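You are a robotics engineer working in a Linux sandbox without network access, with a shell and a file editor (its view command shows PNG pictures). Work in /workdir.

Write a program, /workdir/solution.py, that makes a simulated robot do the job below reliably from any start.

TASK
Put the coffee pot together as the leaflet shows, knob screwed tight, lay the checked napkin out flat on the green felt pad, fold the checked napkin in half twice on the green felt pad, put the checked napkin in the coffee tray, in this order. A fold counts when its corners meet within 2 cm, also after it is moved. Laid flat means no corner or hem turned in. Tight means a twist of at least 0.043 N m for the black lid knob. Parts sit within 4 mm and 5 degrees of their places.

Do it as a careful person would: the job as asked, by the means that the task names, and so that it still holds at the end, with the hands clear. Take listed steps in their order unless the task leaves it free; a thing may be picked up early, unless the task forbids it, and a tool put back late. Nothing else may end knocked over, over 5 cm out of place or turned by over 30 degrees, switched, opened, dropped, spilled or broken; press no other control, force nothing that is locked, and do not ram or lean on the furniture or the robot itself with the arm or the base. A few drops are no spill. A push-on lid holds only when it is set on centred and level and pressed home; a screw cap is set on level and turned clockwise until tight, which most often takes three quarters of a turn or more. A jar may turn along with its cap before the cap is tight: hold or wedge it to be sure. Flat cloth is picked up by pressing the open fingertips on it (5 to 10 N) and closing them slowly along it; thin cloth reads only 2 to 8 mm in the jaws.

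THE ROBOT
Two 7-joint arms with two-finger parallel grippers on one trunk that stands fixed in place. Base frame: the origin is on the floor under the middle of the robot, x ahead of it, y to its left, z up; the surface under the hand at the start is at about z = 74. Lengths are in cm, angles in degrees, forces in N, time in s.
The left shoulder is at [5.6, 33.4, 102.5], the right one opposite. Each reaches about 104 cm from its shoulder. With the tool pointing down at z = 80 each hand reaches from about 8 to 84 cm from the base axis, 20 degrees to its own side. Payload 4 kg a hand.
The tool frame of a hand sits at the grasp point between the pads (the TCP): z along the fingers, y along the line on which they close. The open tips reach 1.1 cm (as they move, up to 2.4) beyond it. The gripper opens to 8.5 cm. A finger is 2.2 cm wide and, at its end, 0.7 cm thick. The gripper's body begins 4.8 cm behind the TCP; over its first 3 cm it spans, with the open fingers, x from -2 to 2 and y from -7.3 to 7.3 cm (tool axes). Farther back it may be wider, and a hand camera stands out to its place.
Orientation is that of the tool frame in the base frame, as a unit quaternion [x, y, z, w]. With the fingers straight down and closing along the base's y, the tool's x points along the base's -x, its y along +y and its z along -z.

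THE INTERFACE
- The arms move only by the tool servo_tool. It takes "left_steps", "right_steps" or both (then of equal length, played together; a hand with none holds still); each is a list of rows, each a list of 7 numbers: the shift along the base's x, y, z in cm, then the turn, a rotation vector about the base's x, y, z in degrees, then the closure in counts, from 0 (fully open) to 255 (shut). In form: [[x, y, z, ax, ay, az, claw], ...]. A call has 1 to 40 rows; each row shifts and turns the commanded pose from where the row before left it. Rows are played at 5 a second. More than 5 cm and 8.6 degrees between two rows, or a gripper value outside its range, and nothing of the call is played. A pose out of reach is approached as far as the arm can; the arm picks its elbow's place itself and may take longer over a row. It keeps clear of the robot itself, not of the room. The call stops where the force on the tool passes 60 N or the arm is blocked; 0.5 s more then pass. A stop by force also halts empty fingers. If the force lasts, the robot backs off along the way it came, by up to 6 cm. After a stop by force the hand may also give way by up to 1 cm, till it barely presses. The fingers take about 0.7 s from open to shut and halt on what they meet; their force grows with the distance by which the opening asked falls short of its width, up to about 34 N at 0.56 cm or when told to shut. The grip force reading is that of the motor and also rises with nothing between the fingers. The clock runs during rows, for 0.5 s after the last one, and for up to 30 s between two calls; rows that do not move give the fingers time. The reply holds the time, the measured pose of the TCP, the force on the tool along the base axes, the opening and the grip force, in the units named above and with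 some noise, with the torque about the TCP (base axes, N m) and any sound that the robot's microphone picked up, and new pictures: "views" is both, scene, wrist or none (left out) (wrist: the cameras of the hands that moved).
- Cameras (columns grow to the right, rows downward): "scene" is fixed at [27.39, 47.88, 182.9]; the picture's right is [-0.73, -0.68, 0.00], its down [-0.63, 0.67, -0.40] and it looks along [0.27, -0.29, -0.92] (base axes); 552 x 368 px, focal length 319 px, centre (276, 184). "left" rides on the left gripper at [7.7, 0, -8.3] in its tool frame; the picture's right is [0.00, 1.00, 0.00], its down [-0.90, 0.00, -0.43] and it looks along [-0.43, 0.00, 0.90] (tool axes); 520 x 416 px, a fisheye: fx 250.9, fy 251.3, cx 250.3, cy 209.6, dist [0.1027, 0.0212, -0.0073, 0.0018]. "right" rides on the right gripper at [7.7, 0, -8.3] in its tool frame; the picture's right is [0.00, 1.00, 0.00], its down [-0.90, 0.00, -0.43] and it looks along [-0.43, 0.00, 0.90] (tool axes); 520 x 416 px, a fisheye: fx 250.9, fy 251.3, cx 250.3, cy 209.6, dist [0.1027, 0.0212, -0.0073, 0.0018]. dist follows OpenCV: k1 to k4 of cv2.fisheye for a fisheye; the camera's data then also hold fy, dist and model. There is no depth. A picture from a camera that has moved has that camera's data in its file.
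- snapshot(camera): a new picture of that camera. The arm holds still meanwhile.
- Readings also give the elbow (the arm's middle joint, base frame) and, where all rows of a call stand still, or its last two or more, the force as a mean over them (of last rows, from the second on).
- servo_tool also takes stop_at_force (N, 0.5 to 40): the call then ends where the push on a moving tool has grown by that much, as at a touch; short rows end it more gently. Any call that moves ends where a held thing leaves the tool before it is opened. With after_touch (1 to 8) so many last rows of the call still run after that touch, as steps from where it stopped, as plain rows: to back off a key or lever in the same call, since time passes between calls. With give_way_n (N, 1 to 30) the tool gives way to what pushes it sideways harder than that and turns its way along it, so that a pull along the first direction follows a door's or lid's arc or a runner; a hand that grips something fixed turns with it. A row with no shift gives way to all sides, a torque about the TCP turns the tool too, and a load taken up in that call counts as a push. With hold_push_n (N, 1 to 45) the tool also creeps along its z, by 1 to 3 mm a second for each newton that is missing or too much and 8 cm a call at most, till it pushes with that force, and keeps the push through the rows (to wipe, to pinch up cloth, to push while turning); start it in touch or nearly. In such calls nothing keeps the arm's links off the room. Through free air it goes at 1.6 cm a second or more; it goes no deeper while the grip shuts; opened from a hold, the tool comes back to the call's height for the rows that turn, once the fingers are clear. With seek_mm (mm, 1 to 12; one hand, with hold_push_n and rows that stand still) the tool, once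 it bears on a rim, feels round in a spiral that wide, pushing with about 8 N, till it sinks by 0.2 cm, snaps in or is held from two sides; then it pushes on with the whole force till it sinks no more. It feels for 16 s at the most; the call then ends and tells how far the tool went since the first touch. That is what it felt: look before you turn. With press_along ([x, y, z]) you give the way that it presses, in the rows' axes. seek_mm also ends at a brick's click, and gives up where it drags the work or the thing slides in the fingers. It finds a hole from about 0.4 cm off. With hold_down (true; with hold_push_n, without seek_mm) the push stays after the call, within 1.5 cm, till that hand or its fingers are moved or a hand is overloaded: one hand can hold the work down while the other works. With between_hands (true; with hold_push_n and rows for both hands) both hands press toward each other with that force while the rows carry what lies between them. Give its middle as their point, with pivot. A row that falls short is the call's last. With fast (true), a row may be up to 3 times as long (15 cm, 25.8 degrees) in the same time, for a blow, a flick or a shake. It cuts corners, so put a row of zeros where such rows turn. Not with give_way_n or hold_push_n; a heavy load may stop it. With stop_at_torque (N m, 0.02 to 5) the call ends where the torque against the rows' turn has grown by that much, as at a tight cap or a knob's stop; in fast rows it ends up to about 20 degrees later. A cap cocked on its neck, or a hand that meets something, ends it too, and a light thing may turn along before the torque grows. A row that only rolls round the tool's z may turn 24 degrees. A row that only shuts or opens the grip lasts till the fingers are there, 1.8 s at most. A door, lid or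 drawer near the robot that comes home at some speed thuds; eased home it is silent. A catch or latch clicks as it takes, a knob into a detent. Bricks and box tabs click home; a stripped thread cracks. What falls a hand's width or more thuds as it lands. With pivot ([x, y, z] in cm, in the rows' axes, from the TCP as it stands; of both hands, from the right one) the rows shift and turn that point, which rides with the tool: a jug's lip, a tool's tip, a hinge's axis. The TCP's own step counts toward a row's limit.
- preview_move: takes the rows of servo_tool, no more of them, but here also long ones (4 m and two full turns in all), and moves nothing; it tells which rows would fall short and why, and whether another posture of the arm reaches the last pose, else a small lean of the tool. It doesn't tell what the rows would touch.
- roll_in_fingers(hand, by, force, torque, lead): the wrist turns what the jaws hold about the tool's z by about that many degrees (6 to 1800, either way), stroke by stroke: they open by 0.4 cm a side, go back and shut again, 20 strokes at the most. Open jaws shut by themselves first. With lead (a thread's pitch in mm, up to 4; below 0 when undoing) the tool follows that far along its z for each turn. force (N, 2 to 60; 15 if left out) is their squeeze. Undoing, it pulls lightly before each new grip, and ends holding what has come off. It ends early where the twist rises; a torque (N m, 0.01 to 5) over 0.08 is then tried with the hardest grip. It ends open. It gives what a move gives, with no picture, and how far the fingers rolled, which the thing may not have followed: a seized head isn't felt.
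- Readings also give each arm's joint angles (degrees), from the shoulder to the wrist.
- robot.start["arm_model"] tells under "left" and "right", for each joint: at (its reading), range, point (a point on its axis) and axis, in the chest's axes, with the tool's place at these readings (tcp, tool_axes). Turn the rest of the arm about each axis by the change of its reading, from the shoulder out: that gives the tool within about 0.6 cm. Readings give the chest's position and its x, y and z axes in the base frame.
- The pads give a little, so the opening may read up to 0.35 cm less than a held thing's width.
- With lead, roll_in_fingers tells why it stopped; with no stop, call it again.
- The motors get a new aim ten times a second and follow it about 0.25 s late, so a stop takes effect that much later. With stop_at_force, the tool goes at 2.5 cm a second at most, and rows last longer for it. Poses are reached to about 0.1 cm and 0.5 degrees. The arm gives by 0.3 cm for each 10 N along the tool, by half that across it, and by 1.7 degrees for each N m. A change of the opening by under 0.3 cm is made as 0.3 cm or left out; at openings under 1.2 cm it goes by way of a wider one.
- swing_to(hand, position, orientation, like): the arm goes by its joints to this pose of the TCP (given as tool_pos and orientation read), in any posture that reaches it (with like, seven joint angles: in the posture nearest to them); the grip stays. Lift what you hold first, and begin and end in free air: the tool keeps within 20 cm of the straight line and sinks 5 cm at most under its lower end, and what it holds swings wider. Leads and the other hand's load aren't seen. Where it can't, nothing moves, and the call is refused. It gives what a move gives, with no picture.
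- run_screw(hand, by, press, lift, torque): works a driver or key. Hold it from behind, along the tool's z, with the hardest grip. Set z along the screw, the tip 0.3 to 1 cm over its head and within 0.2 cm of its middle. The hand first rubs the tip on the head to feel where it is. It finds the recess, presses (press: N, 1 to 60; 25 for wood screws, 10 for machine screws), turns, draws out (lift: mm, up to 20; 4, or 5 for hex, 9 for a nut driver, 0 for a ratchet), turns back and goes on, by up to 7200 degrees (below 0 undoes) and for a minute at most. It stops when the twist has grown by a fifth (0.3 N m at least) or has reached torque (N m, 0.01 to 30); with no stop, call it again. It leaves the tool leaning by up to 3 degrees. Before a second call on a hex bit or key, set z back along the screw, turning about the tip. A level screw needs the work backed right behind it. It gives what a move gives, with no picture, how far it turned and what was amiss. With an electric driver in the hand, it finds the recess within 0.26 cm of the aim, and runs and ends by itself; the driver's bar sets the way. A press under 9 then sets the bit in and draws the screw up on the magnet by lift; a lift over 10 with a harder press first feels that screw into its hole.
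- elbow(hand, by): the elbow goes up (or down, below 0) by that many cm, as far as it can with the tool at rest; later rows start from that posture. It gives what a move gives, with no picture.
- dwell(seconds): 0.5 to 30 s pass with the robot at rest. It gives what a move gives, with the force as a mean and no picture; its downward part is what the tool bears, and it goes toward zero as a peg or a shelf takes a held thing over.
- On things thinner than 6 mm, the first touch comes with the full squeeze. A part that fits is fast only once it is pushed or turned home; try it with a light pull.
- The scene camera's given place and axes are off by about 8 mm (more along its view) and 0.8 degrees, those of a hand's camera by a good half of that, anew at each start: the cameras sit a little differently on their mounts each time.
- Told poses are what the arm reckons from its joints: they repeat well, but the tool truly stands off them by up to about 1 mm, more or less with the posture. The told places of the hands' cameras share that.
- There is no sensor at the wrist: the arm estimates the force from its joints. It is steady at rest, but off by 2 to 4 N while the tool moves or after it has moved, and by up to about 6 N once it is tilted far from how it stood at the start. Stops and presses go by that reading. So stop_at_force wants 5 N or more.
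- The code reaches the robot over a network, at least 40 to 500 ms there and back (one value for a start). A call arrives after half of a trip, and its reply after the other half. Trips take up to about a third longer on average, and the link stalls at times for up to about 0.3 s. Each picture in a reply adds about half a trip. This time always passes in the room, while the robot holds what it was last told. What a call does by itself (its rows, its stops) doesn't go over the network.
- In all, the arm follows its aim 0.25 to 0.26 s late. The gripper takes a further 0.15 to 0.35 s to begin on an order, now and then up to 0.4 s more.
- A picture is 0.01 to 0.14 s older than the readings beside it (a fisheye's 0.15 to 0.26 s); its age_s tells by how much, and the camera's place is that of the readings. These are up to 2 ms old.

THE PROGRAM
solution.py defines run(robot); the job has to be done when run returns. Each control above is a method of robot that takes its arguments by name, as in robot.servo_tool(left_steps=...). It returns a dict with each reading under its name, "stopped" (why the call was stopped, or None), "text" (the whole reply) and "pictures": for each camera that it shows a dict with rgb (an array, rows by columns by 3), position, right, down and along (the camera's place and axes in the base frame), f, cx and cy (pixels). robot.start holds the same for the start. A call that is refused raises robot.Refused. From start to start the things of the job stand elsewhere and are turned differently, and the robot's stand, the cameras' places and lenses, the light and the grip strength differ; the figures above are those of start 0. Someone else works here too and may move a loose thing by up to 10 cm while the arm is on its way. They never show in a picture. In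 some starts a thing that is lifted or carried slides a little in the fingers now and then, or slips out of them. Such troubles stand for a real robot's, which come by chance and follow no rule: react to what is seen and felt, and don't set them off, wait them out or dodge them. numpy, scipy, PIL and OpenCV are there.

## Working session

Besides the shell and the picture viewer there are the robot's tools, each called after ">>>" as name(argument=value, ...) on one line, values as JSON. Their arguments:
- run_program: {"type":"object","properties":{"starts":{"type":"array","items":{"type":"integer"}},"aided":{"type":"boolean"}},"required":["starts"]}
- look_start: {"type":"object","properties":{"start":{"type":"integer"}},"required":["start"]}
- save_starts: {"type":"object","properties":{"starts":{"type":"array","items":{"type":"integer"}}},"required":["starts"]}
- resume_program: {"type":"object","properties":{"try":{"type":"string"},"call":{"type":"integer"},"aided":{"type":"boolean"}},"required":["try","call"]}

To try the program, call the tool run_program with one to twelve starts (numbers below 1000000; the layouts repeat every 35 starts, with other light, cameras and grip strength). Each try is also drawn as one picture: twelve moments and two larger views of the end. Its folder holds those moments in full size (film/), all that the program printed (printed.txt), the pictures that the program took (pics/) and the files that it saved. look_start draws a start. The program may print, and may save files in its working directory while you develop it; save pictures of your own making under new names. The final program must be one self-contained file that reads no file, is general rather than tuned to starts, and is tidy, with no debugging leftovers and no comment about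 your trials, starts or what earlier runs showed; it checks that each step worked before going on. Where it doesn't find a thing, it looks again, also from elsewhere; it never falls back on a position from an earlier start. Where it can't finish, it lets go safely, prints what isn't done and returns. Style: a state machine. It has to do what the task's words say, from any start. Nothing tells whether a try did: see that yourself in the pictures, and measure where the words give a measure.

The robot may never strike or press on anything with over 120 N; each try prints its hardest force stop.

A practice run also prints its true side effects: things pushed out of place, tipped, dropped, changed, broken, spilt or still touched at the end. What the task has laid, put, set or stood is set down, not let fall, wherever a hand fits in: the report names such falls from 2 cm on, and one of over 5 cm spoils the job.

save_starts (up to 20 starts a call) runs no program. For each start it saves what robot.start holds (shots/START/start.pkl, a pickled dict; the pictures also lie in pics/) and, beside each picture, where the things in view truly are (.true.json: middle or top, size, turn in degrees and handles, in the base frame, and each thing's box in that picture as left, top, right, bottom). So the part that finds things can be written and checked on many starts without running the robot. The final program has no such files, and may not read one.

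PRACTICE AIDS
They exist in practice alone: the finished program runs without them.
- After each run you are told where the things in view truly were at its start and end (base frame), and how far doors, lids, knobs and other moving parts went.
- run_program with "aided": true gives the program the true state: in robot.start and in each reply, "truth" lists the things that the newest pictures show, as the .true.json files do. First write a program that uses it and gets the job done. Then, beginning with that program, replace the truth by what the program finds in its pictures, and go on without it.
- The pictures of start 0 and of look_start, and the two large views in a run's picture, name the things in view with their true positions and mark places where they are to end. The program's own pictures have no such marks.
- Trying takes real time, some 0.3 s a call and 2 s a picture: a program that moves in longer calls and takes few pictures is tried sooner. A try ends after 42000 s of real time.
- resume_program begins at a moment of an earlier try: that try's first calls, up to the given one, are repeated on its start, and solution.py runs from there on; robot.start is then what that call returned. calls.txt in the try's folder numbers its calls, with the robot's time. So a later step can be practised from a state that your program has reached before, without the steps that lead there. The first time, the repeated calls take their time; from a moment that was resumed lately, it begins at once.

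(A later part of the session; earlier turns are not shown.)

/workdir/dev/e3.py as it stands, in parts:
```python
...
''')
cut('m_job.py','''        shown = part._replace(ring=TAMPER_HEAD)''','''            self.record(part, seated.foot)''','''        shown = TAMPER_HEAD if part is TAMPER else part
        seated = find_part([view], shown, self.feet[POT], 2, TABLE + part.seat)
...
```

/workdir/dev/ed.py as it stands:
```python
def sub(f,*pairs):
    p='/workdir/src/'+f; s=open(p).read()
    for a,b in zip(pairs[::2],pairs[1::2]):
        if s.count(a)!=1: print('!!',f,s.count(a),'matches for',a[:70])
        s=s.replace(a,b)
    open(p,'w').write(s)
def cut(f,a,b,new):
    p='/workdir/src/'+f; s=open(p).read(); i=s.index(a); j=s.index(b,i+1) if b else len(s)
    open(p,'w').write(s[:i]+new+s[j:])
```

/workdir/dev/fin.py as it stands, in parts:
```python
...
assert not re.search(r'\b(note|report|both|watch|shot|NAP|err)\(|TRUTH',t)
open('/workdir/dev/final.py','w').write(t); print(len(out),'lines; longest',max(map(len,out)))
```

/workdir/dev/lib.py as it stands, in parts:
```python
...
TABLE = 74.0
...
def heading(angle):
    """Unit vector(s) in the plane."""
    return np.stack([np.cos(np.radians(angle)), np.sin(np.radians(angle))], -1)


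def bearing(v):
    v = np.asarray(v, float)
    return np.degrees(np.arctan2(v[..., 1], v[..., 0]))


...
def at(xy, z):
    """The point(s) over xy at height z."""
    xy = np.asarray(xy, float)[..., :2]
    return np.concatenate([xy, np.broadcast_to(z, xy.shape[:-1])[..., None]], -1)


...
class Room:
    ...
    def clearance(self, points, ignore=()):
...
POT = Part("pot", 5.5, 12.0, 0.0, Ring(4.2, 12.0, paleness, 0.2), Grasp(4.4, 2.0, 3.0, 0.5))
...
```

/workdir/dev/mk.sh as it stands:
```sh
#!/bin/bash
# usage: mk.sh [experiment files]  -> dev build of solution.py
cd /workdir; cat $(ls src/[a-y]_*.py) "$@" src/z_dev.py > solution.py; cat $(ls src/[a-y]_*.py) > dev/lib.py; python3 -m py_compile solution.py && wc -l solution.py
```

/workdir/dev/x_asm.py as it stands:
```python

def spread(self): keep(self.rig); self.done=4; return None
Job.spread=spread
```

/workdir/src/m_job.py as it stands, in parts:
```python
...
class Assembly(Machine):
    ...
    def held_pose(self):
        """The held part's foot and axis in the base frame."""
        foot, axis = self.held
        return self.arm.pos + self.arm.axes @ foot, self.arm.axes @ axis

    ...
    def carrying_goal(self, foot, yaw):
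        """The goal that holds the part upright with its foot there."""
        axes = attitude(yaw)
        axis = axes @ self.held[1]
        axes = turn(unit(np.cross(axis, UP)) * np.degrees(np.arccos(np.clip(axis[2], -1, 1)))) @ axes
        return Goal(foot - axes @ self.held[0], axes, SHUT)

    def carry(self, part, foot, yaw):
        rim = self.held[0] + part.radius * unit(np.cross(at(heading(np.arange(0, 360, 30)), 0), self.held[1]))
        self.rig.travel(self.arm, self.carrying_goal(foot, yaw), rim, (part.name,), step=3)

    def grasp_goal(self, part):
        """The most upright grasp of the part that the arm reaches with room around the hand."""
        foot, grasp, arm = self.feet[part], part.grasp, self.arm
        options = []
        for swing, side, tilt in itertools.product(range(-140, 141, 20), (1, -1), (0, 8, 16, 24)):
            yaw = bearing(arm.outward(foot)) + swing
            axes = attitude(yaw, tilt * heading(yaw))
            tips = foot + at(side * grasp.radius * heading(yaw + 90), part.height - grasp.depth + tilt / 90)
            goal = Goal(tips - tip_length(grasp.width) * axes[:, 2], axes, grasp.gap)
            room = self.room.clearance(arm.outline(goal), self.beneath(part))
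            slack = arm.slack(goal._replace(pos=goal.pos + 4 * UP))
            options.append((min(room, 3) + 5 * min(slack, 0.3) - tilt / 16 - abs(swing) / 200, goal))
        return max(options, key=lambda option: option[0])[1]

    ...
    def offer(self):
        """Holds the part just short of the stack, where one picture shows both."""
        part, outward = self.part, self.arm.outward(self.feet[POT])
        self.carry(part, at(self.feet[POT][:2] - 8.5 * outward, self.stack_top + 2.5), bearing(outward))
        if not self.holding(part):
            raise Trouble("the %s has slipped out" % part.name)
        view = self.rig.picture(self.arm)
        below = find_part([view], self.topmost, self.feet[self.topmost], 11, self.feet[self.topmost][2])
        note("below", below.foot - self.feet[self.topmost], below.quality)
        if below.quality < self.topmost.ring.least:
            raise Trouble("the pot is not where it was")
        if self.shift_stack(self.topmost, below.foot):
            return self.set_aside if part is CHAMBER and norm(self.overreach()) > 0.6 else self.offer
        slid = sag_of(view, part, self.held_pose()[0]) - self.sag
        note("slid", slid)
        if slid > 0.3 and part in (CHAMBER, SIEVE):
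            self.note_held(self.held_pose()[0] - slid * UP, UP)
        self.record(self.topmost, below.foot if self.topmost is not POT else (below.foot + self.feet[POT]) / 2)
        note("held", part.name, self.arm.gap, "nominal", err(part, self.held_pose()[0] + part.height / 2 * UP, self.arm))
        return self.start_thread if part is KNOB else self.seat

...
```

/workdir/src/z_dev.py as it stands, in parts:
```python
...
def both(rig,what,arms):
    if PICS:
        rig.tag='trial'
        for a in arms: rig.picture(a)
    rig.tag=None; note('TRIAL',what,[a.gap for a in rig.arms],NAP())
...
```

>>> run_program(starts=[160,161,162,163,164,165,166,167], aided=true)

```text
start 160: the program ran to its end; ended at 165 s after 120 calls; force stops 0; side effects: none; picture: runs/124_start160/film.png
truly, at the start (base frame, cm): blue enamel pot middle [63.5, 30.4, 80.0], turned 3.0 degrees; filter chamber middle [57.9, 43.6, 78.0], turned -90.0 degrees; coffee tamper middle [59.8, 60.3, 76.7], turned -141.0 degrees; water sieve middle [45.0, 54.4, 74.9], turned 87.0 degrees; enamel lid middle [44.7, 37.3, 75.5], turned -110.0 degrees; black lid knob middle [74.1, 46.8, 75.1], turned -126.0 degrees; checked napkin middle [46.4, -27.7, 75.9], its own corners [[38.3, -18.0, 74.1], [36.8, -27.0, 74.9], [46.1, -29.3, 78.3], [48.5, -21.7, 74.1]], 21% lying open; green felt pad top [58.0, 5.3, 74.4], turned -90.0 degrees; coffee tray top [77.4, -32.1, 74.5], turned -113.0 degrees
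truly, at the end (base frame, cm): blue enamel pot middle [63.5, 30.4, 80.0], turned 4.0 degrees; filter chamber middle [57.9, 43.6, 78.0], turned -90.0 degrees; coffee tamper middle [51.5, 25.6, 75.9], turned 71.0 degrees; water sieve middle [47.7, 43.7, 74.9], turned 3.0 degrees; enamel lid middle [51.1, 37.4, 75.5], turned 168.0 degrees; black lid knob middle [74.1, 46.8, 75.1], turned -126.0 degrees; checked napkin middle [46.4, -27.7, 75.9], its own corners [[38.3, -18.0, 74.1], [36.8, -27.0, 74.9], [46.1, -29.3, 78.3], [48.5, -21.7, 74.1]], 21% lying open; green felt pad top [58.0, 5.3, 74.4], turned -90.0 degrees; coffee tray top [77.4, -32.1, 74.5], turned -113.0 degrees; coffee tray middle [77.4, -32.1, 75.5], turned -113.0 degrees
upset [116, 0, 158] 106

start 161: the program ran to its end; ended at 146 s after 86 calls; force stops 0; side effects: none; picture: runs/124_start161/film.png
truly, at the start (base frame, cm): blue enamel pot middle [72.0, 21.1, 80.0], turned -14.0 degrees; filter chamber middle [74.5, 37.8, 78.0], turned -20.0 degrees; coffee tamper middle [66.6, 49.9, 76.7], turned -36.0 degrees; water sieve middle [51.5, 41.6, 74.9], turned 10.0 degrees; enamel lid middle [54.4, 22.6, 75.5], turned -79.0 degrees; black lid knob middle [60.5, 38.2, 75.1], turned 154.0 degrees; checked napkin middle [54.0, -38.5, 75.9], its own corners [[49.1, -30.0, 74.1], [43.8, -36.8, 74.9], [63.4, -42.0, 74.1], [56.5, -33.1, 74.1]], 22% lying open; green felt pad top [63.0, -4.7, 74.4], turned -90.0 degrees; coffee tray top [91.1, -30.5, 74.5], turned -115.0 degrees
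truly, at the end (base frame, cm): blue enamel pot middle [72.1, 21.1, 80.0], turned -14.0 degrees; filter chamber middle [74.5, 37.8, 78.0], turned -20.0 degrees; coffee tamper middle [68.2, 14.0, 76.1], turned -110.0 degrees; water sieve middle [45.4, 20.8, 74.9], turned -109.0 degrees; enamel lid middle [56.0, 21.9, 75.5], turned 136.0 degrees; black lid knob middle [60.5, 38.2, 75.1], turned 154.0 degrees; checked napkin middle [54.0, -38.5, 75.9], its own corners [[49.1, -30.0, 74.1], [43.8, -36.8, 74.9], [63.4, -42.0, 74.1], [56.5, -33.1, 74.1]], 22% lying open; green felt pad top [63.0, -4.7, 74.4], turned -90.0 degrees; coffee tray top [91.1, -30.5, 74.5], turned -115.0 degrees
upset [120, 180, 159] 72

start 162: the program ran to its end; ended at 201 s after 106 calls; force stops 0; side effects: dp tamper on the floor; picture: runs/124_start162/film.png
truly, at the start (base frame, cm): blue enamel pot middle [67.7, 22.2, 80.0], turned 6.0 degrees; filter chamber middle [75.3, 41.7, 78.0], turned -163.0 degrees; coffee tamper middle [61.6, 34.1, 76.7], turned -94.0 degrees; water sieve middle [55.2, 53.0, 74.9], turned -53.0 degrees; enamel lid middle [49.5, 28.7, 75.5], turned 47.0 degrees; black lid knob middle [55.1, 41.5, 75.1], turned 49.0 degrees; checked napkin middle [54.4, -30.7, 76.1], its own corners [[51.5, -20.6, 74.5], [45.9, -26.9, 74.1], [51.7, -31.6, 78.4], [58.1, -24.9, 74.1]], 20% lying open; green felt pad top [63.0, -4.7, 74.4], turned -90.0 degrees; coffee tray top [92.4, -37.0, 74.5], turned -112.0 degrees
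truly, at the end (base frame, cm): blue enamel pot middle [67.7, 22.2, 80.0], turned 6.0 degrees; filter chamber middle [75.3, 41.7, 78.0], turned -163.0 degrees; coffee tamper middle [40.6, 10.8, 2.7], turned -131.0 degrees; water sieve middle [53.4, 19.4, 74.9], turned -168.0 degrees; enamel lid middle [54.8, -2.1, 75.9], turned 53.0 degrees; black lid knob middle [55.1, 41.5, 75.1], turned 49.0 degrees; checked napkin middle [54.4, -30.7, 76.1], its own corners [[51.5, -20.6, 74.5], [45.9, -26.9, 74.1], [51.7, -31.6, 78.4], [58.1, -24.9, 74.1]], 20% lying open; green felt pad top [63.0, -4.7, 74.4], turned -90.0 degrees; coffee tray top [92.4, -37.0, 74.5], turned -112.0 degrees
upset [0, 180, 159] 92

start 163: the program ran to its end; ended at 177 s after 123 calls; force stops 0; side effects: none; picture: runs/124_start163/film.png
truly, at the start (base frame, cm): blue enamel pot middle [58.2, 25.9, 80.0], turned 4.0 degrees; filter chamber middle [72.2, 47.8, 78.0], turned 77.0 degrees; coffee tamper middle [43.5, 50.9, 76.7], turned 76.0 degrees; water sieve middle [55.7, 39.8, 74.9], turned -103.0 degrees; enamel lid middle [41.4, 23.2, 75.5], turned 5.0 degrees; black lid knob middle [56.7, 55.5, 75.1], turned -76.0 degrees; checked napkin middle [50.3, -24.9, 75.5], its own corners [[40.2, -16.0, 74.5], [39.4, -24.0, 74.7], [60.1, -28.7, 74.1], [49.9, -18.6, 75.8]], 28% lying open; green felt pad top [58.0, 0.3, 74.4], turned -90.0 degrees; coffee tray top [76.1, -32.8, 74.5], turned -77.0 degrees; coffee tray middle [76.1, -32.8, 75.5], turned -77.0 degrees
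truly, at the end (base frame, cm): blue enamel pot middle [58.3, 25.9, 80.0], turned 4.0 degrees; filter chamber middle [72.2, 47.8, 78.0], turned 77.0 degrees; coffee tamper middle [47.8, 29.1, 76.7], turned 88.0 degrees; water sieve middle [40.2, 26.6, 76.3], turned -91.0 degrees; enamel lid middle [41.2, 23.5, 75.5], turned 8.0 degrees; black lid knob middle [56.7, 55.5, 75.1], turned -76.0 degrees; checked napkin middle [50.3, -24.9, 75.5], its own corners [[40.2, -16.0, 74.5], [39.4, -24.0, 74.7], [60.1, -28.7, 74.1], [49.9, -18.6, 75.8]], 28% lying open; green felt pad top [58.0, 0.3, 74.4], turned -90.0 degrees; coffee tray top [76.1, -32.8, 74.5], turned -77.0 degrees; coffee tray middle [76.1, -32.8, 75.5], turned -77.0 degrees
upset [0, 162, 0] 109

start 164: the program ran to its end; ended at 163 s after 88 calls; force stops 0; side effects: none; picture: runs/124_start164/film.png
truly, at the start (base frame, cm): blue enamel pot middle [62.1, 33.4, 80.0], turned 10.0 degrees; filter chamber middle [69.3, 49.7, 78.0], turned -176.0 degrees; coffee tamper middle [56.5, 48.3, 76.7], turned 154.0 degrees; water sieve middle [43.9, 51.1, 74.9], turned -157.0 degrees; enamel lid middle [42.5, 33.3, 75.5], turned 42.0 degrees; black lid knob middle [58.0, 58.1, 75.1], turned -15.0 degrees; checked napkin middle [49.2, -32.1, 75.9], its own corners [[43.1, -22.0, 74.1], [40.6, -32.5, 74.7], [50.9, -34.4, 79.7], [51.1, -24.4, 74.1]], 21% lying open; green felt pad top [58.0, 5.3, 74.4], turned -90.0 degrees; coffee tray top [86.5, -25.0, 74.5], turned -103.0 degrees
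truly, at the end (base frame, cm): blue enamel pot middle [62.2, 33.4, 80.0], turned 10.0 degrees; filter chamber middle [69.3, 49.7, 78.0], turned -176.0 degrees; coffee tamper middle [42.0, 7.6, 76.3], turned 114.0 degrees; water sieve middle [44.5, 22.8, 75.3], turned 112.0 degrees; enamel lid middle [46.2, 32.0, 75.5], turned 81.0 degrees; black lid knob middle [58.0, 58.1, 75.1], turned -15.0 degrees; checked napkin middle [49.2, -32.1, 75.9], its own corners [[43.1, -22.0, 74.1], [40.6, -32.5, 74.7], [50.9, -34.4, 79.7], [51.1, -24.4, 74.1]], 21% lying open; green felt pad top [58.0, 5.3, 74.4], turned -90.0 degrees; coffee tray top [86.5, -25.0, 74.5], turned -103.0 degrees
upset [116, 180, 158] 74

start 165: the program ran to its end; ended at 216 s after 135 calls; force stops 0; side effects: none; picture: runs/124_start165/film.png
truly, at the start (base frame, cm): blue enamel pot middle [69.0, 20.5, 80.0], turned 13.0 degrees; filter chamber middle [74.9, 39.3, 78.0], turned -84.0 degrees; coffee tamper middle [57.7, 46.1, 76.7], turned -62.0 degrees; water sieve middle [40.0, 39.1, 74.9], turned -39.0 degrees; enamel lid middle [47.0, 20.4, 75.5], turned -97.0 degrees; black lid knob middle [64.7, 34.1, 75.1], turned 32.0 degrees; checked napkin middle [47.0, -37.0, 76.2], its own corners [[41.6, -26.9, 74.4], [37.8, -34.2, 75.0], [51.7, -40.9, 74.6], [48.5, -31.2, 75.5]], 19% lying open; green felt pad top [58.0, -4.7, 74.4], turned -90.0 degrees; coffee tray top [77.4, -42.5, 74.5], turned -77.0 degrees
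truly, at the end (base frame, cm): blue enamel pot middle [68.9, 20.6, 80.0], turned 13.0 degrees; filter chamber middle [74.9, 39.3, 78.0], turned -84.0 degrees; coffee tamper middle [54.8, 21.5, 75.9], turned 37.0 degrees; water sieve middle [44.3, 19.2, 76.3], turned 101.0 degrees; enamel lid middle [46.3, 20.8, 75.5], turned -95.0 degrees; black lid knob middle [64.7, 34.1, 75.1], turned 32.0 degrees; checked napkin middle [47.0, -37.0, 76.2], its own corners [[41.6, -26.9, 74.4], [37.8, -34.2, 75.0], [51.7, -40.9, 74.6], [48.5, -31.2, 75.5]], 19% lying open; green felt pad top [58.0, -4.7, 74.4], turned -90.0 degrees; coffee tray top [77.4, -42.5, 74.5], turned -77.0 degrees; coffee tray middle [77.4, -42.5, 75.5], turned -77.0 degrees
upset [115, 162, 0] 121

start 166: the program ran to its end; ended at 150 s after 96 calls; force stops 0; side effects: dp tamper on the floor; dp lid on the floor; picture: runs/124_start166/film.png
truly, at the start (base frame, cm): blue enamel pot middle [63.3, 30.3, 80.0], turned 13.0 degrees; filter chamber middle [82.3, 46.2, 78.0], turned -128.0 degrees; coffee tamper middle [48.7, 60.4, 76.7], turned 7.0 degrees; water sieve middle [43.1, 44.0, 74.9], turned 96.0 degrees; enamel lid middle [42.5, 28.9, 75.5], turned 75.0 degrees; black lid knob middle [42.6, 52.4, 75.1], turned -60.0 degrees; checked napkin middle [51.5, -29.8, 76.1], its own corners [[45.1, -18.3, 75.1], [43.1, -25.6, 74.3], [54.9, -32.0, 76.5], [58.9, -26.6, 75.0]], 21% lying open; green felt pad top [58.0, 5.3, 74.4], turned -90.0 degrees; coffee tray top [77.4, -31.0, 74.5], turned -62.0 degrees
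truly, at the end (base frame, cm): blue enamel pot middle [63.4, 30.3, 80.0], turned 13.0 degrees; filter chamber middle [82.3, 46.2, 78.0], turned -128.0 degrees; water sieve middle [51.8, 32.4, 74.9], turned 175.0 degrees; black lid knob middle [42.6, 52.4, 75.1], turned -60.0 degrees; checked napkin middle [51.5, -29.8, 76.1], its own corners [[45.1, -18.3, 75.1], [43.1, -25.6, 74.3], [54.9, -32.0, 76.5], [58.9, -26.6, 75.0]], 21% lying open; green felt pad top [58.0, 5.3, 74.4], turned -90.0 degrees; coffee tray top [77.4, -31.0, 74.5], turned -62.0 degrees; coffee tray middle [77.4, -31.0, 75.5], turned -62.0 degrees
upset [0, 180, 159] 86

start 167: the program ran to its end; ended at 198 s after 119 calls; force stops 0; side effects: none; picture: runs/124_start167/film.png
truly, at the start (base frame, cm): blue enamel pot middle [64.7, 30.8, 80.0], turned -4.0 degrees; filter chamber middle [65.4, 48.3, 78.0], turned -65.0 degrees; coffee tamper middle [50.0, 50.4, 76.7], turned -75.0 degrees; water sieve middle [51.2, 61.6, 74.9], turned 177.0 degrees; enamel lid middle [43.7, 31.6, 75.5], turned 73.0 degrees; black lid knob middle [65.4, 62.6, 75.1], turned -52.0 degrees; checked napkin middle [48.1, -21.3, 76.1], its own corners [[41.1, -11.9, 74.7], [39.5, -19.8, 74.3], [46.8, -24.2, 80.0], [49.5, -15.0, 75.2]], 21% lying open; green felt pad top [58.0, 5.3, 74.4], turned -90.0 degrees; coffee tray top [77.0, -28.6, 74.5], turned -94.0 degrees
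truly, at the end (base frame, cm): blue enamel pot middle [65.0, 31.7, 80.0], turned -17.0 degrees; filter chamber middle [65.4, 48.3, 78.0], turned -65.0 degrees; coffee tamper middle [45.6, 41.3, 75.9], turned 172.0 degrees; water sieve middle [53.5, 32.6, 74.9], turned -143.0 degrees; enamel lid middle [43.7, 31.6, 75.5], turned 73.0 degrees; black lid knob middle [65.4, 62.6, 75.1], turned -52.0 degrees; checked napkin middle [48.1, -21.3, 76.1], its own corners [[41.1, -11.9, 74.7], [39.5, -19.8, 74.3], [46.8, -24.2, 80.0], [49.5, -15.0, 75.2]], 21% lying open; green felt pad top [58.0, 5.3, 74.4], turned -90.0 degrees; coffee tray top [77.0, -28.6, 74.5], turned -94.0 degrees; coffee tray middle [77.0, -28.6, 75.5], turned -94.0 degrees
upset [116, 0, 0] 105
```

```bash
cd /workdir; grep "LANDED\|UPSET" runs/124*/log.txt | sed 's/runs.124_start//; s/.log.txt:[^ ]* LANDED//' | cut -c1-60 | grep -v " 0$" | tr '\n' ';'
```

```text
160 tamper [48.8, 29.3, 76.7] 180;160 water sieve [48.5, 40.4, 76.2] 21;160/log.txt:[110|114] UPSET the water sieve is not where it ;160 water sieve [48.5, 40.4, 76.2] 21;160/log.txt:[115|120] UPSET the water sieve is not where it ;160 water sieve [48.5, 40.4, 76.2] 21;160/log.txt:[123|129] UPSET the lid is not where it was;160/log.txt:[131|138] UPSET the lid is not where it was;160 lid [51.1, 37.4, 75.5] 158;161 tamper [68.2, 14.0, 76.1] 120;161 water sieve [45.4, 20.8, 74.9] 180;161 lid [56.0, 21.9, 75.5] 159;162/log.txt:[131|126] UPSET the tamper is not where it was;162 water sieve [53.3, 19.3, 74.9] 180;162 lid [54.8, -2.1, 75.9] 159;163/log.txt:[79|79] UPSET the tamper is not where it was;163/log.txt:[105|106] UPSET the tamper is not where it was;163 water sieve [40.2, 26.6, 76.3] 162;163/log.txt:[144|148] UPSET the lid is not where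 it was;163/log.txt:[150|154] UPSET the lid is not where it was;163/log.txt:[156|160] UPSET the lid is not where it was;164 tamper [42.0, 7.6, 76.3] 116;164 water sieve [46.1, 25.3, 75.3] 176;164 lid [46.2, 32.0, 75.5] 158;165 tamper [56.3, 18.0, 75.9] 116;165 water sieve [44.3, 19.2, 76.3] 162;165/log.txt:[177|177] UPSET the lid is not where it was;165/log.txt:[184|184] UPSET the lid is not where it was;165/log.txt:[191|191] UPSET the lid is not where it was;166/log.txt:[96|94] UPSET no clear way for the left hand;166/log.txt:[100|98] UPSET no clear way for the left hand;166 water sieve [51.7, 32.5, 75.0] 180;166 lid [18.3, 27.2, 1.5] 159;167 tamper [50.7, 33.1, 75.9] 116;167/log.txt:[156|154] UPSET no clear way for the left hand;167/log.txt:[161|159] UPSET no clear way for the left hand;167/log.txt:[166|163] UPSET no clear way for the left hand;167/log.txt:[171|169] UPSET no clear way for the left hand;
```

```bash
cd /workdir; cat > /tmp/e1.py <<'EOF'
import sys; sys.path.insert(0,'/workdir/dev')
from ed import *
sub('m_job.py','''        """Holds the part just short of the stack, where one picture shows both."""
        part, outward = self.part, self.arm.outward(self.feet[POT])
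        self.carry(part, at(self.feet[POT][:2] - 8.5 * outward, self.stack_top + 2.5), bearing(outward))
''','''        """Holds the part beside the stack, where one picture shows both."""
        part = self.part
        self.carry(part, *self.beside_stack(part))
''','''    def grasp_goal(self, part):
''','''    def beside_stack(self, part):
        """A place next to the stack's top and the yaw that faces it, such that the held part passes over little else."""
        start, options = self.held_pose()[0], []
        for swing in range(-90, 91, 15):
            yaw = bearing(self.arm.outward(self.feet[POT])) + swing
            foot = at(self.feet[POT][:2] - (POT.radius + max(part.radius, 2.5) + 0.7) * heading(yaw), self.stack_top + 2.5)
            rooms = [self.room.clearance(point[None], [part.name]) for point in at(np.linspace(start, foot, 10), TABLE)]
            overlaps = np.maximum(part.radius + 0.5 - np.array(rooms), 0)
            slack = self.arm.slack(self.carrying_goal(foot, yaw))
            options.append((5 * min(slack, 1) - overlaps.mean() - overlaps[-1] - abs(swing) / 200, foot, yaw))
        return max(options, key=lambda option: option[0])[1:]

    def grasp_goal(self, part):
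''')
EOF
python3 /tmp/e1.py; dev/mk.sh dev/x_asm.py; cat dev/t_as.py
```

```text
2309 solution.py
import re,sys,glob
for p in sys.argv[1:]:
  for f in sorted(glob.glob(f'/workdir/runs/{p}*/log.txt'),key=lambda s:int(s.split('start')[1].split('/')[0])):
    o=[];on=False
    for l in open(f):
        if 'STATE assemble' in l: on=True
        if 'STATE spread' in l: o.append('DONE'); break
        if not on: continue
        if m:=re.search(r'STATE (survey|draw_pot|set_aside|screw|stand_up|fetch_out|turn_over|withdraw)',l): o.append(m[1][:4].upper())
        if m:=re.search(r'\] gripped (?:\w+ )?([a-z]+) ',l): o.append(m[1][:4])
        if (m:=re.search(r'\] slid ([-\d.]+)',l)) and float(m[1])>.3 and o[-1] in('cham','siev'): o.append('slid'+m[1][:3])
        if (m:=re.search(r'\] held .*\[(.*)\]',l)) and float(m[1].split()[3])>2: o.append('tilt'+m[1].split()[3])
        if (m:=re.search(r'\] short ([-\d.]+)',l)) and float(m[1])>.25: o.append('sh'+m[1][:3])
        if (m:=re.search(r'\] risen ([\d.]+) ([\d.]+)',l)): o.append(f'r{m[1][1:]}/{m[2][1:]}')
        if m:=re.search(r"TOPPLED.*'tilt': (\d+)",l): o.append('TOP'+m[1])
        if '] atop' in l: o.append('NOTIN')
        if 'left the tool' in l and 'PRINT' not in l: o.append('SLIP@%.0f'%(eval(re.search(r'\|l (\[.*?\])',l)[1])[2]-74))
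        elif m:=re.search(r'PRINT (.*)',l): o.append('<'+(m[1][:50] if 'not where' not in m[1] else 'moved')+'>')
    print(f.split('/')[-2].replace('_start','/').ljust(8),' '.join(o))
```

>>> run_program(starts=[195,196,197,198,199,200,201,202,203,204,205,206], aided=true)

```text
start 195: the program ran to its end; ended at 360 s after 176 calls; force stops 0; side effects: none; picture: runs/125_start195/film.png
truly, at the start (base frame, cm): blue enamel pot middle [63.5, 30.4, 80.0], turned 3.0 degrees; filter chamber middle [57.9, 43.6, 78.0], turned -90.0 degrees; coffee tamper middle [59.8, 60.3, 76.7], turned -141.0 degrees; water sieve middle [45.0, 54.4, 74.9], turned 87.0 degrees; enamel lid middle [44.7, 37.3, 75.5], turned -110.0 degrees; black lid knob middle [74.1, 46.8, 75.1], turned -126.0 degrees; checked napkin middle [46.4, -27.7, 75.9], its own corners [[38.3, -18.0, 74.1], [36.8, -27.0, 74.9], [46.1, -29.3, 78.3], [48.5, -21.7, 74.1]], 21% lying open; green felt pad top [58.0, 5.3, 74.4], turned -90.0 degrees; coffee tray top [77.4, -32.1, 74.5], turned -113.0 degrees
truly, at the end (base frame, cm): blue enamel pot middle [63.5, 30.4, 80.0], turned 3.0 degrees; filter chamber middle [63.8, 30.4, 88.6], turned -103.0 degrees; water sieve middle [63.9, 30.5, 91.9], turned -31.0 degrees; enamel lid middle [63.8, 30.4, 93.5], turned 54.0 degrees; black lid knob middle [63.8, 30.4, 95.7], turned 103.0 degrees; checked napkin middle [46.4, -27.7, 75.9], its own corners [[38.3, -18.0, 74.1], [36.8, -27.0, 74.9], [46.1, -29.3, 78.3], [48.5, -21.7, 74.1]], 21% lying open; green felt pad top [58.0, 5.3, 74.4], turned -90.0 degrees; coffee tray top [77.4, -32.1, 74.5], turned -113.0 degrees; leaflet middle [92.6, 24.6, 87.3], turned -88.0 degrees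; coffee tray middle [77.4, -32.1, 75.5], turned -113.0 degrees

start 196: the program ran to its end; ended at 431 s after 188 calls; force stops 0; side effects: none; picture: runs/125_start196/film.png
truly, at the start (base frame, cm): blue enamel pot middle [72.0, 21.1, 80.0], turned -14.0 degrees; filter chamber middle [74.5, 37.8, 78.0], turned -20.0 degrees; coffee tamper middle [66.6, 49.9, 76.7], turned -36.0 degrees; water sieve middle [51.5, 41.6, 74.9], turned 10.0 degrees; enamel lid middle [54.4, 22.6, 75.5], turned -79.0 degrees; black lid knob middle [60.5, 38.2, 75.1], turned 154.0 degrees; checked napkin middle [54.0, -38.5, 75.9], its own corners [[49.1, -30.0, 74.1], [43.8, -36.8, 74.9], [63.4, -42.0, 74.1], [56.5, -33.1, 74.1]], 22% lying open; green felt pad top [63.0, -4.7, 74.4], turned -90.0 degrees; coffee tray top [91.1, -30.5, 74.5], turned -115.0 degrees
truly, at the end (base frame, cm): blue enamel pot middle [70.9, 20.7, 80.0], turned -13.0 degrees; filter chamber middle [71.1, 20.5, 88.6], turned -35.0 degrees; water sieve middle [71.1, 20.6, 91.9], turned 160.0 degrees; enamel lid middle [71.1, 20.6, 93.5], turned -83.0 degrees; black lid knob middle [71.1, 20.6, 95.7], turned 102.0 degrees; checked napkin middle [54.0, -38.5, 75.9], its own corners [[49.1, -30.0, 74.1], [43.8, -36.8, 74.9], [63.4, -42.0, 74.1], [56.5, -33.1, 74.1]], 22% lying open; green felt pad top [63.0, -4.7, 74.4], turned -90.0 degrees; coffee tray top [91.1, -30.5, 74.5], turned -115.0 degrees; leaflet middle [100.2, 22.6, 87.3], turned -87.0 degrees

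start 197: the program ran to its end; ended at 396 s after 191 calls; force stops 0; side effects: none; picture: runs/125_start197/film.png
truly, at the start (base frame, cm): blue enamel pot middle [67.7, 22.2, 80.0], turned 6.0 degrees; filter chamber middle [75.3, 41.7, 78.0], turned -163.0 degrees; coffee tamper middle [61.6, 34.1, 76.7], turned -94.0 degrees; water sieve middle [55.2, 53.0, 74.9], turned -53.0 degrees; enamel lid middle [49.5, 28.7, 75.5], turned 47.0 degrees; black lid knob middle [55.1, 41.5, 75.1], turned 49.0 degrees; checked napkin middle [54.4, -30.7, 76.1], its own corners [[51.5, -20.6, 74.5], [45.9, -26.9, 74.1], [51.7, -31.6, 78.4], [58.1, -24.9, 74.1]], 20% lying open; green felt pad top [63.0, -4.7, 74.4], turned -90.0 degrees; coffee tray top [92.4, -37.0, 74.5], turned -112.0 degrees
truly, at the end (base frame, cm): blue enamel pot middle [67.7, 22.2, 80.0], turned 6.0 degrees; filter chamber middle [68.0, 22.1, 88.6], turned 178.0 degrees; enamel lid middle [68.1, 22.1, 93.5], turned -164.0 degrees; black lid knob middle [68.1, 22.1, 95.7], turned -47.0 degrees; checked napkin middle [54.4, -30.7, 76.1], its own corners [[51.5, -20.6, 74.5], [45.9, -26.9, 74.1], [51.7, -31.6, 78.4], [58.1, -24.9, 74.1]], 20% lying open; green felt pad top [63.0, -4.7, 74.4], turned -90.0 degrees; coffee tray top [92.4, -37.0, 74.5], turned -112.0 degrees; leaflet middle [94.5, 13.6, 87.3], turned -91.0 degrees
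pick: the filter chamber is not where it was

start 198: the program ran to its end; ended at 371 s after 176 calls; force stops 0; side effects: none; picture: runs/125_start198/film.png
truly, at the start (base frame, cm): blue enamel pot middle [58.2, 25.9, 80.0], turned 4.0 degrees; filter chamber middle [72.2, 47.8, 78.0], turned 77.0 degrees; coffee tamper middle [43.5, 50.9, 76.7], turned 76.0 degrees; water sieve middle [55.7, 39.8, 74.9], turned -103.0 degrees; enamel lid middle [41.4, 23.2, 75.5], turned 5.0 degrees; black lid knob middle [56.7, 55.5, 75.1], turned -76.0 degrees; checked napkin middle [50.3, -24.9, 75.5], its own corners [[40.2, -16.0, 74.5], [39.4, -24.0, 74.7], [60.1, -28.7, 74.1], [49.9, -18.6, 75.8]], 28% lying open; green felt pad top [58.0, 0.3, 74.4], turned -90.0 degrees; coffee tray top [76.1, -32.8, 74.5], turned -77.0 degrees
truly, at the end (base frame, cm): blue enamel pot middle [58.2, 25.9, 80.0], turned 4.0 degrees; filter chamber middle [58.5, 25.9, 88.6], turned 59.0 degrees; enamel lid middle [58.5, 26.0, 93.5], turned -11.0 degrees; black lid knob middle [58.5, 26.0, 95.7], turned -162.0 degrees; checked napkin middle [50.3, -24.9, 75.5], its own corners [[40.2, -16.0, 74.5], [39.4, -24.0, 74.7], [60.1, -28.7, 74.1], [49.9, -18.6, 75.8]], 28% lying open; green felt pad top [58.0, 0.3, 74.4], turned -90.0 degrees; coffee tray top [76.1, -32.8, 74.5], turned -77.0 degrees; coffee tray middle [76.1, -32.8, 75.5], turned -77.0 degrees

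start 199: the program ran to its end; ended at 380 s after 177 calls; force stops 0; side effects: none; picture: runs/125_start199/film.png
truly, at the start (base frame, cm): blue enamel pot middle [62.1, 33.4, 80.0], turned 10.0 degrees; filter chamber middle [69.3, 49.7, 78.0], turned -176.0 degrees; coffee tamper middle [56.5, 48.3, 76.7], turned 154.0 degrees; water sieve middle [43.9, 51.1, 74.9], turned -157.0 degrees; enamel lid middle [42.5, 33.3, 75.5], turned 42.0 degrees; black lid knob middle [58.0, 58.1, 75.1], turned -15.0 degrees; checked napkin middle [49.2, -32.1, 75.9], its own corners [[43.1, -22.0, 74.1], [40.6, -32.5, 74.7], [50.9, -34.4, 79.7], [51.1, -24.4, 74.1]], 21% lying open; green felt pad top [58.0, 5.3, 74.4], turned -90.0 degrees; coffee tray top [86.5, -25.0, 74.5], turned -103.0 degrees
truly, at the end (base frame, cm): blue enamel pot middle [62.1, 33.4, 80.0], turned 10.0 degrees; filter chamber middle [62.5, 33.4, 88.6], turned 166.0 degrees; water sieve middle [62.7, 33.3, 91.9], turned 87.0 degrees; enamel lid middle [62.6, 33.3, 93.5], turned 173.0 degrees; black lid knob middle [62.6, 33.3, 95.7], turned -123.0 degrees; checked napkin middle [49.2, -32.1, 75.9], its own corners [[43.1, -22.0, 74.1], [40.6, -32.5, 74.7], [50.9, -34.4, 79.7], [51.1, -24.4, 74.1]], 21% lying open; green felt pad top [58.0, 5.3, 74.4], turned -90.0 degrees; coffee tray top [86.5, -25.0, 74.5], turned -103.0 degrees

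start 200: the program ran to its end; ended at 428 s after 192 calls; force stops 0; side effects: none; picture: runs/125_start200/film.png
truly, at the start (base frame, cm): blue enamel pot middle [69.0, 20.5, 80.0], turned 13.0 degrees; filter chamber middle [74.9, 39.3, 78.0], turned -84.0 degrees; coffee tamper middle [57.7, 46.1, 76.7], turned -62.0 degrees; water sieve middle [40.0, 39.1, 74.9], turned -39.0 degrees; enamel lid middle [47.0, 20.4, 75.5], turned -97.0 degrees; black lid knob middle [64.7, 34.1, 75.1], turned 32.0 degrees; checked napkin middle [47.0, -37.0, 76.2], its own corners [[41.6, -26.9, 74.4], [37.8, -34.2, 75.0], [51.7, -40.9, 74.6], [48.5, -31.2, 75.5]], 19% lying open; green felt pad top [58.0, -4.7, 74.4], turned -90.0 degrees; coffee tray top [77.4, -42.5, 74.5], turned -77.0 degrees
truly, at the end (base frame, cm): blue enamel pot middle [69.0, 20.5, 80.0], turned 13.0 degrees; filter chamber middle [69.2, 20.7, 88.6], turned -104.0 degrees; enamel lid middle [69.2, 20.7, 93.5], turned 128.0 degrees; black lid knob middle [69.2, 20.7, 95.7], turned -82.0 degrees; checked napkin middle [47.0, -37.0, 76.2], its own corners [[41.6, -26.9, 74.4], [37.8, -34.2, 75.0], [51.7, -40.9, 74.6], [48.5, -31.2, 75.5]], 19% lying open; green felt pad top [58.0, -4.7, 74.4], turned -90.0 degrees; coffee tray top [77.4, -42.5, 74.5], turned -77.0 degrees; leaflet middle [94.5, 24.7, 87.3], turned -87.0 degrees; coffee tray middle [77.4, -42.5, 75.5], turned -77.0 degrees
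offer: stopped in row 5 (left hand): the held thing left the tool; the commanded pose is now the measured one

start 201: the program ran to its end; ended at 387 s after 179 calls; force stops 0; side effects: none; picture: runs/125_start201/film.png
truly, at the start (base frame, cm): blue enamel pot middle [63.3, 30.3, 80.0], turned 13.0 degrees; filter chamber middle [82.3, 46.2, 78.0], turned -128.0 degrees; coffee tamper middle [48.7, 60.4, 76.7], turned 7.0 degrees; water sieve middle [43.1, 44.0, 74.9], turned 96.0 degrees; enamel lid middle [42.5, 28.9, 75.5], turned 75.0 degrees; black lid knob middle [42.6, 52.4, 75.1], turned -60.0 degrees; checked napkin middle [51.5, -29.8, 76.1], its own corners [[45.1, -18.3, 75.1], [43.1, -25.6, 74.3], [54.9, -32.0, 76.5], [58.9, -26.6, 75.0]], 21% lying open; green felt pad top [58.0, 5.3, 74.4], turned -90.0 degrees; coffee tray top [77.4, -31.0, 74.5], turned -62.0 degrees; coffee tray middle [77.4, -31.0, 75.5], turned -62.0 degrees
truly, at the end (base frame, cm): blue enamel pot middle [63.3, 30.3, 80.0], turned 12.0 degrees; filter chamber middle [63.7, 30.4, 88.6], turned 153.0 degrees; water sieve middle [63.8, 30.4, 91.9], turned -76.0 degrees; enamel lid middle [63.7, 30.3, 93.5], turned -62.0 degrees; black lid knob middle [63.7, 30.3, 95.7], turned -161.0 degrees; checked napkin middle [51.5, -29.8, 76.1], its own corners [[45.1, -18.3, 75.1], [43.1, -25.6, 74.3], [54.9, -32.0, 76.5], [58.9, -26.6, 75.0]], 21% lying open; green felt pad top [58.0, 5.3, 74.4], turned -90.0 degrees; coffee tray top [77.4, -31.0, 74.5], turned -62.0 degrees; coffee tray middle [77.4, -31.0, 75.5], turned -62.0 degrees

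start 202: the program ran to its end; ended at 462 s after 189 calls; force stops 0; side effects: none; picture: runs/125_start202/film.png
truly, at the start (base frame, cm): blue enamel pot middle [64.7, 30.8, 80.0], turned -4.0 degrees; filter chamber middle [65.4, 48.3, 78.0], turned -65.0 degrees; coffee tamper middle [50.0, 50.4, 76.7], turned -75.0 degrees; water sieve middle [51.2, 61.6, 74.9], turned 177.0 degrees; enamel lid middle [43.7, 31.6, 75.5], turned 73.0 degrees; black lid knob middle [65.4, 62.6, 75.1], turned -52.0 degrees; checked napkin middle [48.1, -21.3, 76.1], its own corners [[41.1, -11.9, 74.7], [39.5, -19.8, 74.3], [46.8, -24.2, 80.0], [49.5, -15.0, 75.2]], 21% lying open; green felt pad top [58.0, 5.3, 74.4], turned -90.0 degrees; coffee tray top [77.0, -28.6, 74.5], turned -94.0 degrees
truly, at the end (base frame, cm): blue enamel pot middle [64.7, 30.8, 80.0], turned -4.0 degrees; filter chamber middle [65.0, 30.7, 88.6], turned -84.0 degrees; enamel lid middle [65.0, 30.8, 93.5], turned -48.0 degrees; black lid knob middle [65.0, 30.8, 95.7], turned -131.0 degrees; checked napkin middle [48.1, -21.3, 76.1], its own corners [[41.1, -11.9, 74.7], [39.5, -19.8, 74.3], [46.8, -24.2, 80.0], [49.5, -15.0, 75.2]], 21% lying open; green felt pad top [58.0, 5.3, 74.4], turned -90.0 degrees; coffee tray top [77.0, -28.6, 74.5], turned -94.0 degrees; leaflet middle [90.4, 17.0, 87.3], turned -87.0 degrees; coffee tray middle [77.0, -28.6, 75.5], turned -94.0 degrees
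pick: the tamper is not where it was

start 203: the program ran to its end; ended at 414 s after 176 calls; force stops 0; side effects: none; picture: runs/125_start203/film.png
truly, at the start (base frame, cm): blue enamel pot middle [71.5, 27.1, 80.0], turned -5.0 degrees; filter chamber middle [77.5, 43.4, 78.0], turned -168.0 degrees; coffee tamper middle [54.5, 33.4, 76.7], turned -30.0 degrees; water sieve middle [55.6, 56.6, 74.9], turned -49.0 degrees; enamel lid middle [42.7, 24.6, 75.5], turned -10.0 degrees; black lid knob middle [61.9, 44.5, 75.1], turned 106.0 degrees; checked napkin middle [48.6, -32.8, 75.8], its own corners [[42.7, -23.2, 74.1], [39.0, -32.7, 74.9], [54.4, -35.9, 74.1], [51.5, -26.6, 74.1]], 22% lying open; green felt pad top [58.0, 0.3, 74.4], turned -90.0 degrees; coffee tray top [86.1, -32.5, 74.5], turned -73.0 degrees
truly, at the end (base frame, cm): blue enamel pot middle [71.5, 27.1, 80.0], turned -5.0 degrees; filter chamber middle [71.8, 27.1, 88.6], turned 130.0 degrees; enamel lid middle [71.8, 27.1, 93.5], turned 173.0 degrees; black lid knob middle [71.8, 27.1, 95.7], turned 15.0 degrees; checked napkin middle [48.6, -32.8, 75.8], its own corners [[42.7, -23.2, 74.1], [39.0, -32.7, 74.9], [54.4, -35.9, 74.1], [51.5, -26.6, 74.1]], 22% lying open; green felt pad top [58.0, 0.3, 74.4], turned -90.0 degrees; coffee tray top [86.1, -32.5, 74.5], turned -73.0 degrees; leaflet middle [93.7, 12.8, 87.3], turned -91.0 degrees

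start 204: the program ran to its end; ended at 394 s after 178 calls; force stops 0; side effects: none; picture: runs/125_start204/film.png
truly, at the start (base frame, cm): blue enamel pot middle [67.9, 31.8, 80.0], turned -177.0 degrees; filter chamber middle [59.9, 46.0, 78.0], turned 91.0 degrees; coffee tamper middle [60.8, 59.2, 76.7], turned -95.0 degrees; water sieve middle [46.4, 56.0, 74.9], turned -46.0 degrees; enamel lid middle [44.2, 30.4, 75.5], turned 169.0 degrees; black lid knob middle [45.8, 45.2, 75.1], turned 45.0 degrees; checked napkin middle [50.1, -29.6, 75.8], its own corners [[44.8, -20.7, 74.1], [39.8, -28.2, 75.0], [62.5, -38.6, 74.1], [53.7, -24.4, 74.4]], 23% lying open; green felt pad top [58.0, 5.3, 74.4], turned -90.0 degrees; coffee tray top [82.6, -25.7, 74.5], turned -71.0 degrees
truly, at the end (base frame, cm): blue enamel pot middle [67.9, 31.8, 80.0], turned -177.0 degrees; filter chamber middle [67.7, 31.9, 88.6], turned 47.0 degrees; water sieve middle [67.7, 31.8, 91.9], turned 89.0 degrees; enamel lid middle [67.7, 31.7, 93.5], turned -15.0 degrees; black lid knob middle [67.7, 31.7, 95.7], turned -68.0 degrees; checked napkin middle [50.1, -29.6, 75.8], its own corners [[44.8, -20.7, 74.1], [39.8, -28.2, 75.0], [62.5, -38.6, 74.1], [53.7, -24.4, 74.4]], 23% lying open; green felt pad top [58.0, 5.3, 74.4], turned -90.0 degrees; coffee tray top [82.6, -25.7, 74.5], turned -71.0 degrees

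start 205: the program ran to its end; ended at 451 s after 199 calls; force stops 0; side effects: none; picture: runs/125_start205/film.png
truly, at the start (base frame, cm): blue enamel pot middle [73.4, 31.3, 80.0], turned 5.0 degrees; filter chamber middle [51.4, 41.3, 78.0], turned 154.0 degrees; coffee tamper middle [63.2, 49.6, 76.7], turned -164.0 degrees; water sieve middle [66.8, 61.1, 74.9], turned 86.0 degrees; enamel lid middle [51.7, 28.5, 75.5], turned -95.0 degrees; black lid knob middle [73.9, 50.1, 75.1], turned 139.0 degrees; checked napkin middle [54.6, -28.5, 75.8], its own corners [[45.3, -21.2, 74.1], [44.8, -30.8, 74.1], [61.5, -26.8, 75.2], [51.9, -23.1, 74.9]], 21% lying open; green felt pad top [63.0, 5.3, 74.4], turned -90.0 degrees; coffee tray top [86.5, -30.5, 74.5], turned -113.0 degrees
truly, at the end (base frame, cm): blue enamel pot middle [72.1, 30.9, 80.0], turned 9.0 degrees; filter chamber middle [72.2, 30.8, 88.6], turned 150.0 degrees; enamel lid middle [72.0, 30.9, 93.5], turned 121.0 degrees; black lid knob middle [72.0, 30.9, 95.7], turned 45.0 degrees; checked napkin middle [54.6, -28.5, 75.8], its own corners [[45.3, -21.2, 74.1], [44.8, -30.8, 74.1], [61.5, -26.8, 75.2], [51.9, -23.1, 74.9]], 21% lying open; green felt pad top [63.0, 5.3, 74.4], turned -90.0 degrees; coffee tray top [86.5, -30.5, 74.5], turned -113.0 degrees; leaflet middle [95.9, 38.9, 87.3], turned -88.0 degrees

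start 206: the program ran to its end; ended at 417 s after 219 calls; force stops 0; side effects: none; picture: runs/125_start206/film.png
truly, at the start (base frame, cm): blue enamel pot middle [71.3, 29.7, 80.0], turned 93.0 degrees; filter chamber middle [69.8, 55.7, 78.0], turned 25.0 degrees; coffee tamper middle [57.7, 35.9, 76.7], turned -99.0 degrees; water sieve middle [41.1, 47.0, 74.9], turned -179.0 degrees; enamel lid middle [41.4, 31.6, 75.5], turned 160.0 degrees; black lid knob middle [70.8, 44.2, 75.1], turned -136.0 degrees; checked napkin middle [49.6, -21.4, 75.7], its own corners [[44.7, -12.0, 74.5], [40.7, -20.9, 74.4], [48.8, -22.6, 77.9], [51.1, -14.1, 74.1]], 21% lying open; green felt pad top [58.0, 5.3, 74.4], turned -90.0 degrees; coffee tray top [76.1, -30.9, 74.5], turned -86.0 degrees; coffee tray middle [76.1, -30.9, 75.5], turned -86.0 degrees
truly, at the end (base frame, cm): blue enamel pot middle [71.3, 29.7, 80.0], turned 93.0 degrees; filter chamber middle [71.2, 30.1, 88.6], turned 0.0 degrees; enamel lid middle [71.3, 30.0, 93.5], turned 159.0 degrees; black lid knob middle [75.7, 38.0, 75.1], turned -136.0 degrees; checked napkin middle [49.6, -21.4, 75.7], its own corners [[44.7, -12.0, 74.5], [40.7, -20.9, 74.4], [48.8, -22.6, 77.9], [51.1, -14.1, 74.1]], 21% lying open; green felt pad top [58.0, 5.3, 74.4], turned -90.0 degrees; coffee tray top [76.1, -30.9, 74.5], turned -86.0 degrees; coffee tray middle [76.1, -30.9, 75.5], turned -86.0 degrees
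pick: the knob is not where it was
fetch_out: no clear way for the left hand
fetch_out: no clear way for the left hand
fetch_out: no clear way for the left hand
pick: the jaws read 0.0 cm on the knob
pick: the jaws read 0.0 cm on the knob
fetch_out: no clear way for the left hand
fetch_out: no clear way for the left hand
Not done: putting the coffee pot together; laying the napkin out flat; folding the napkin twice; putting the n
```

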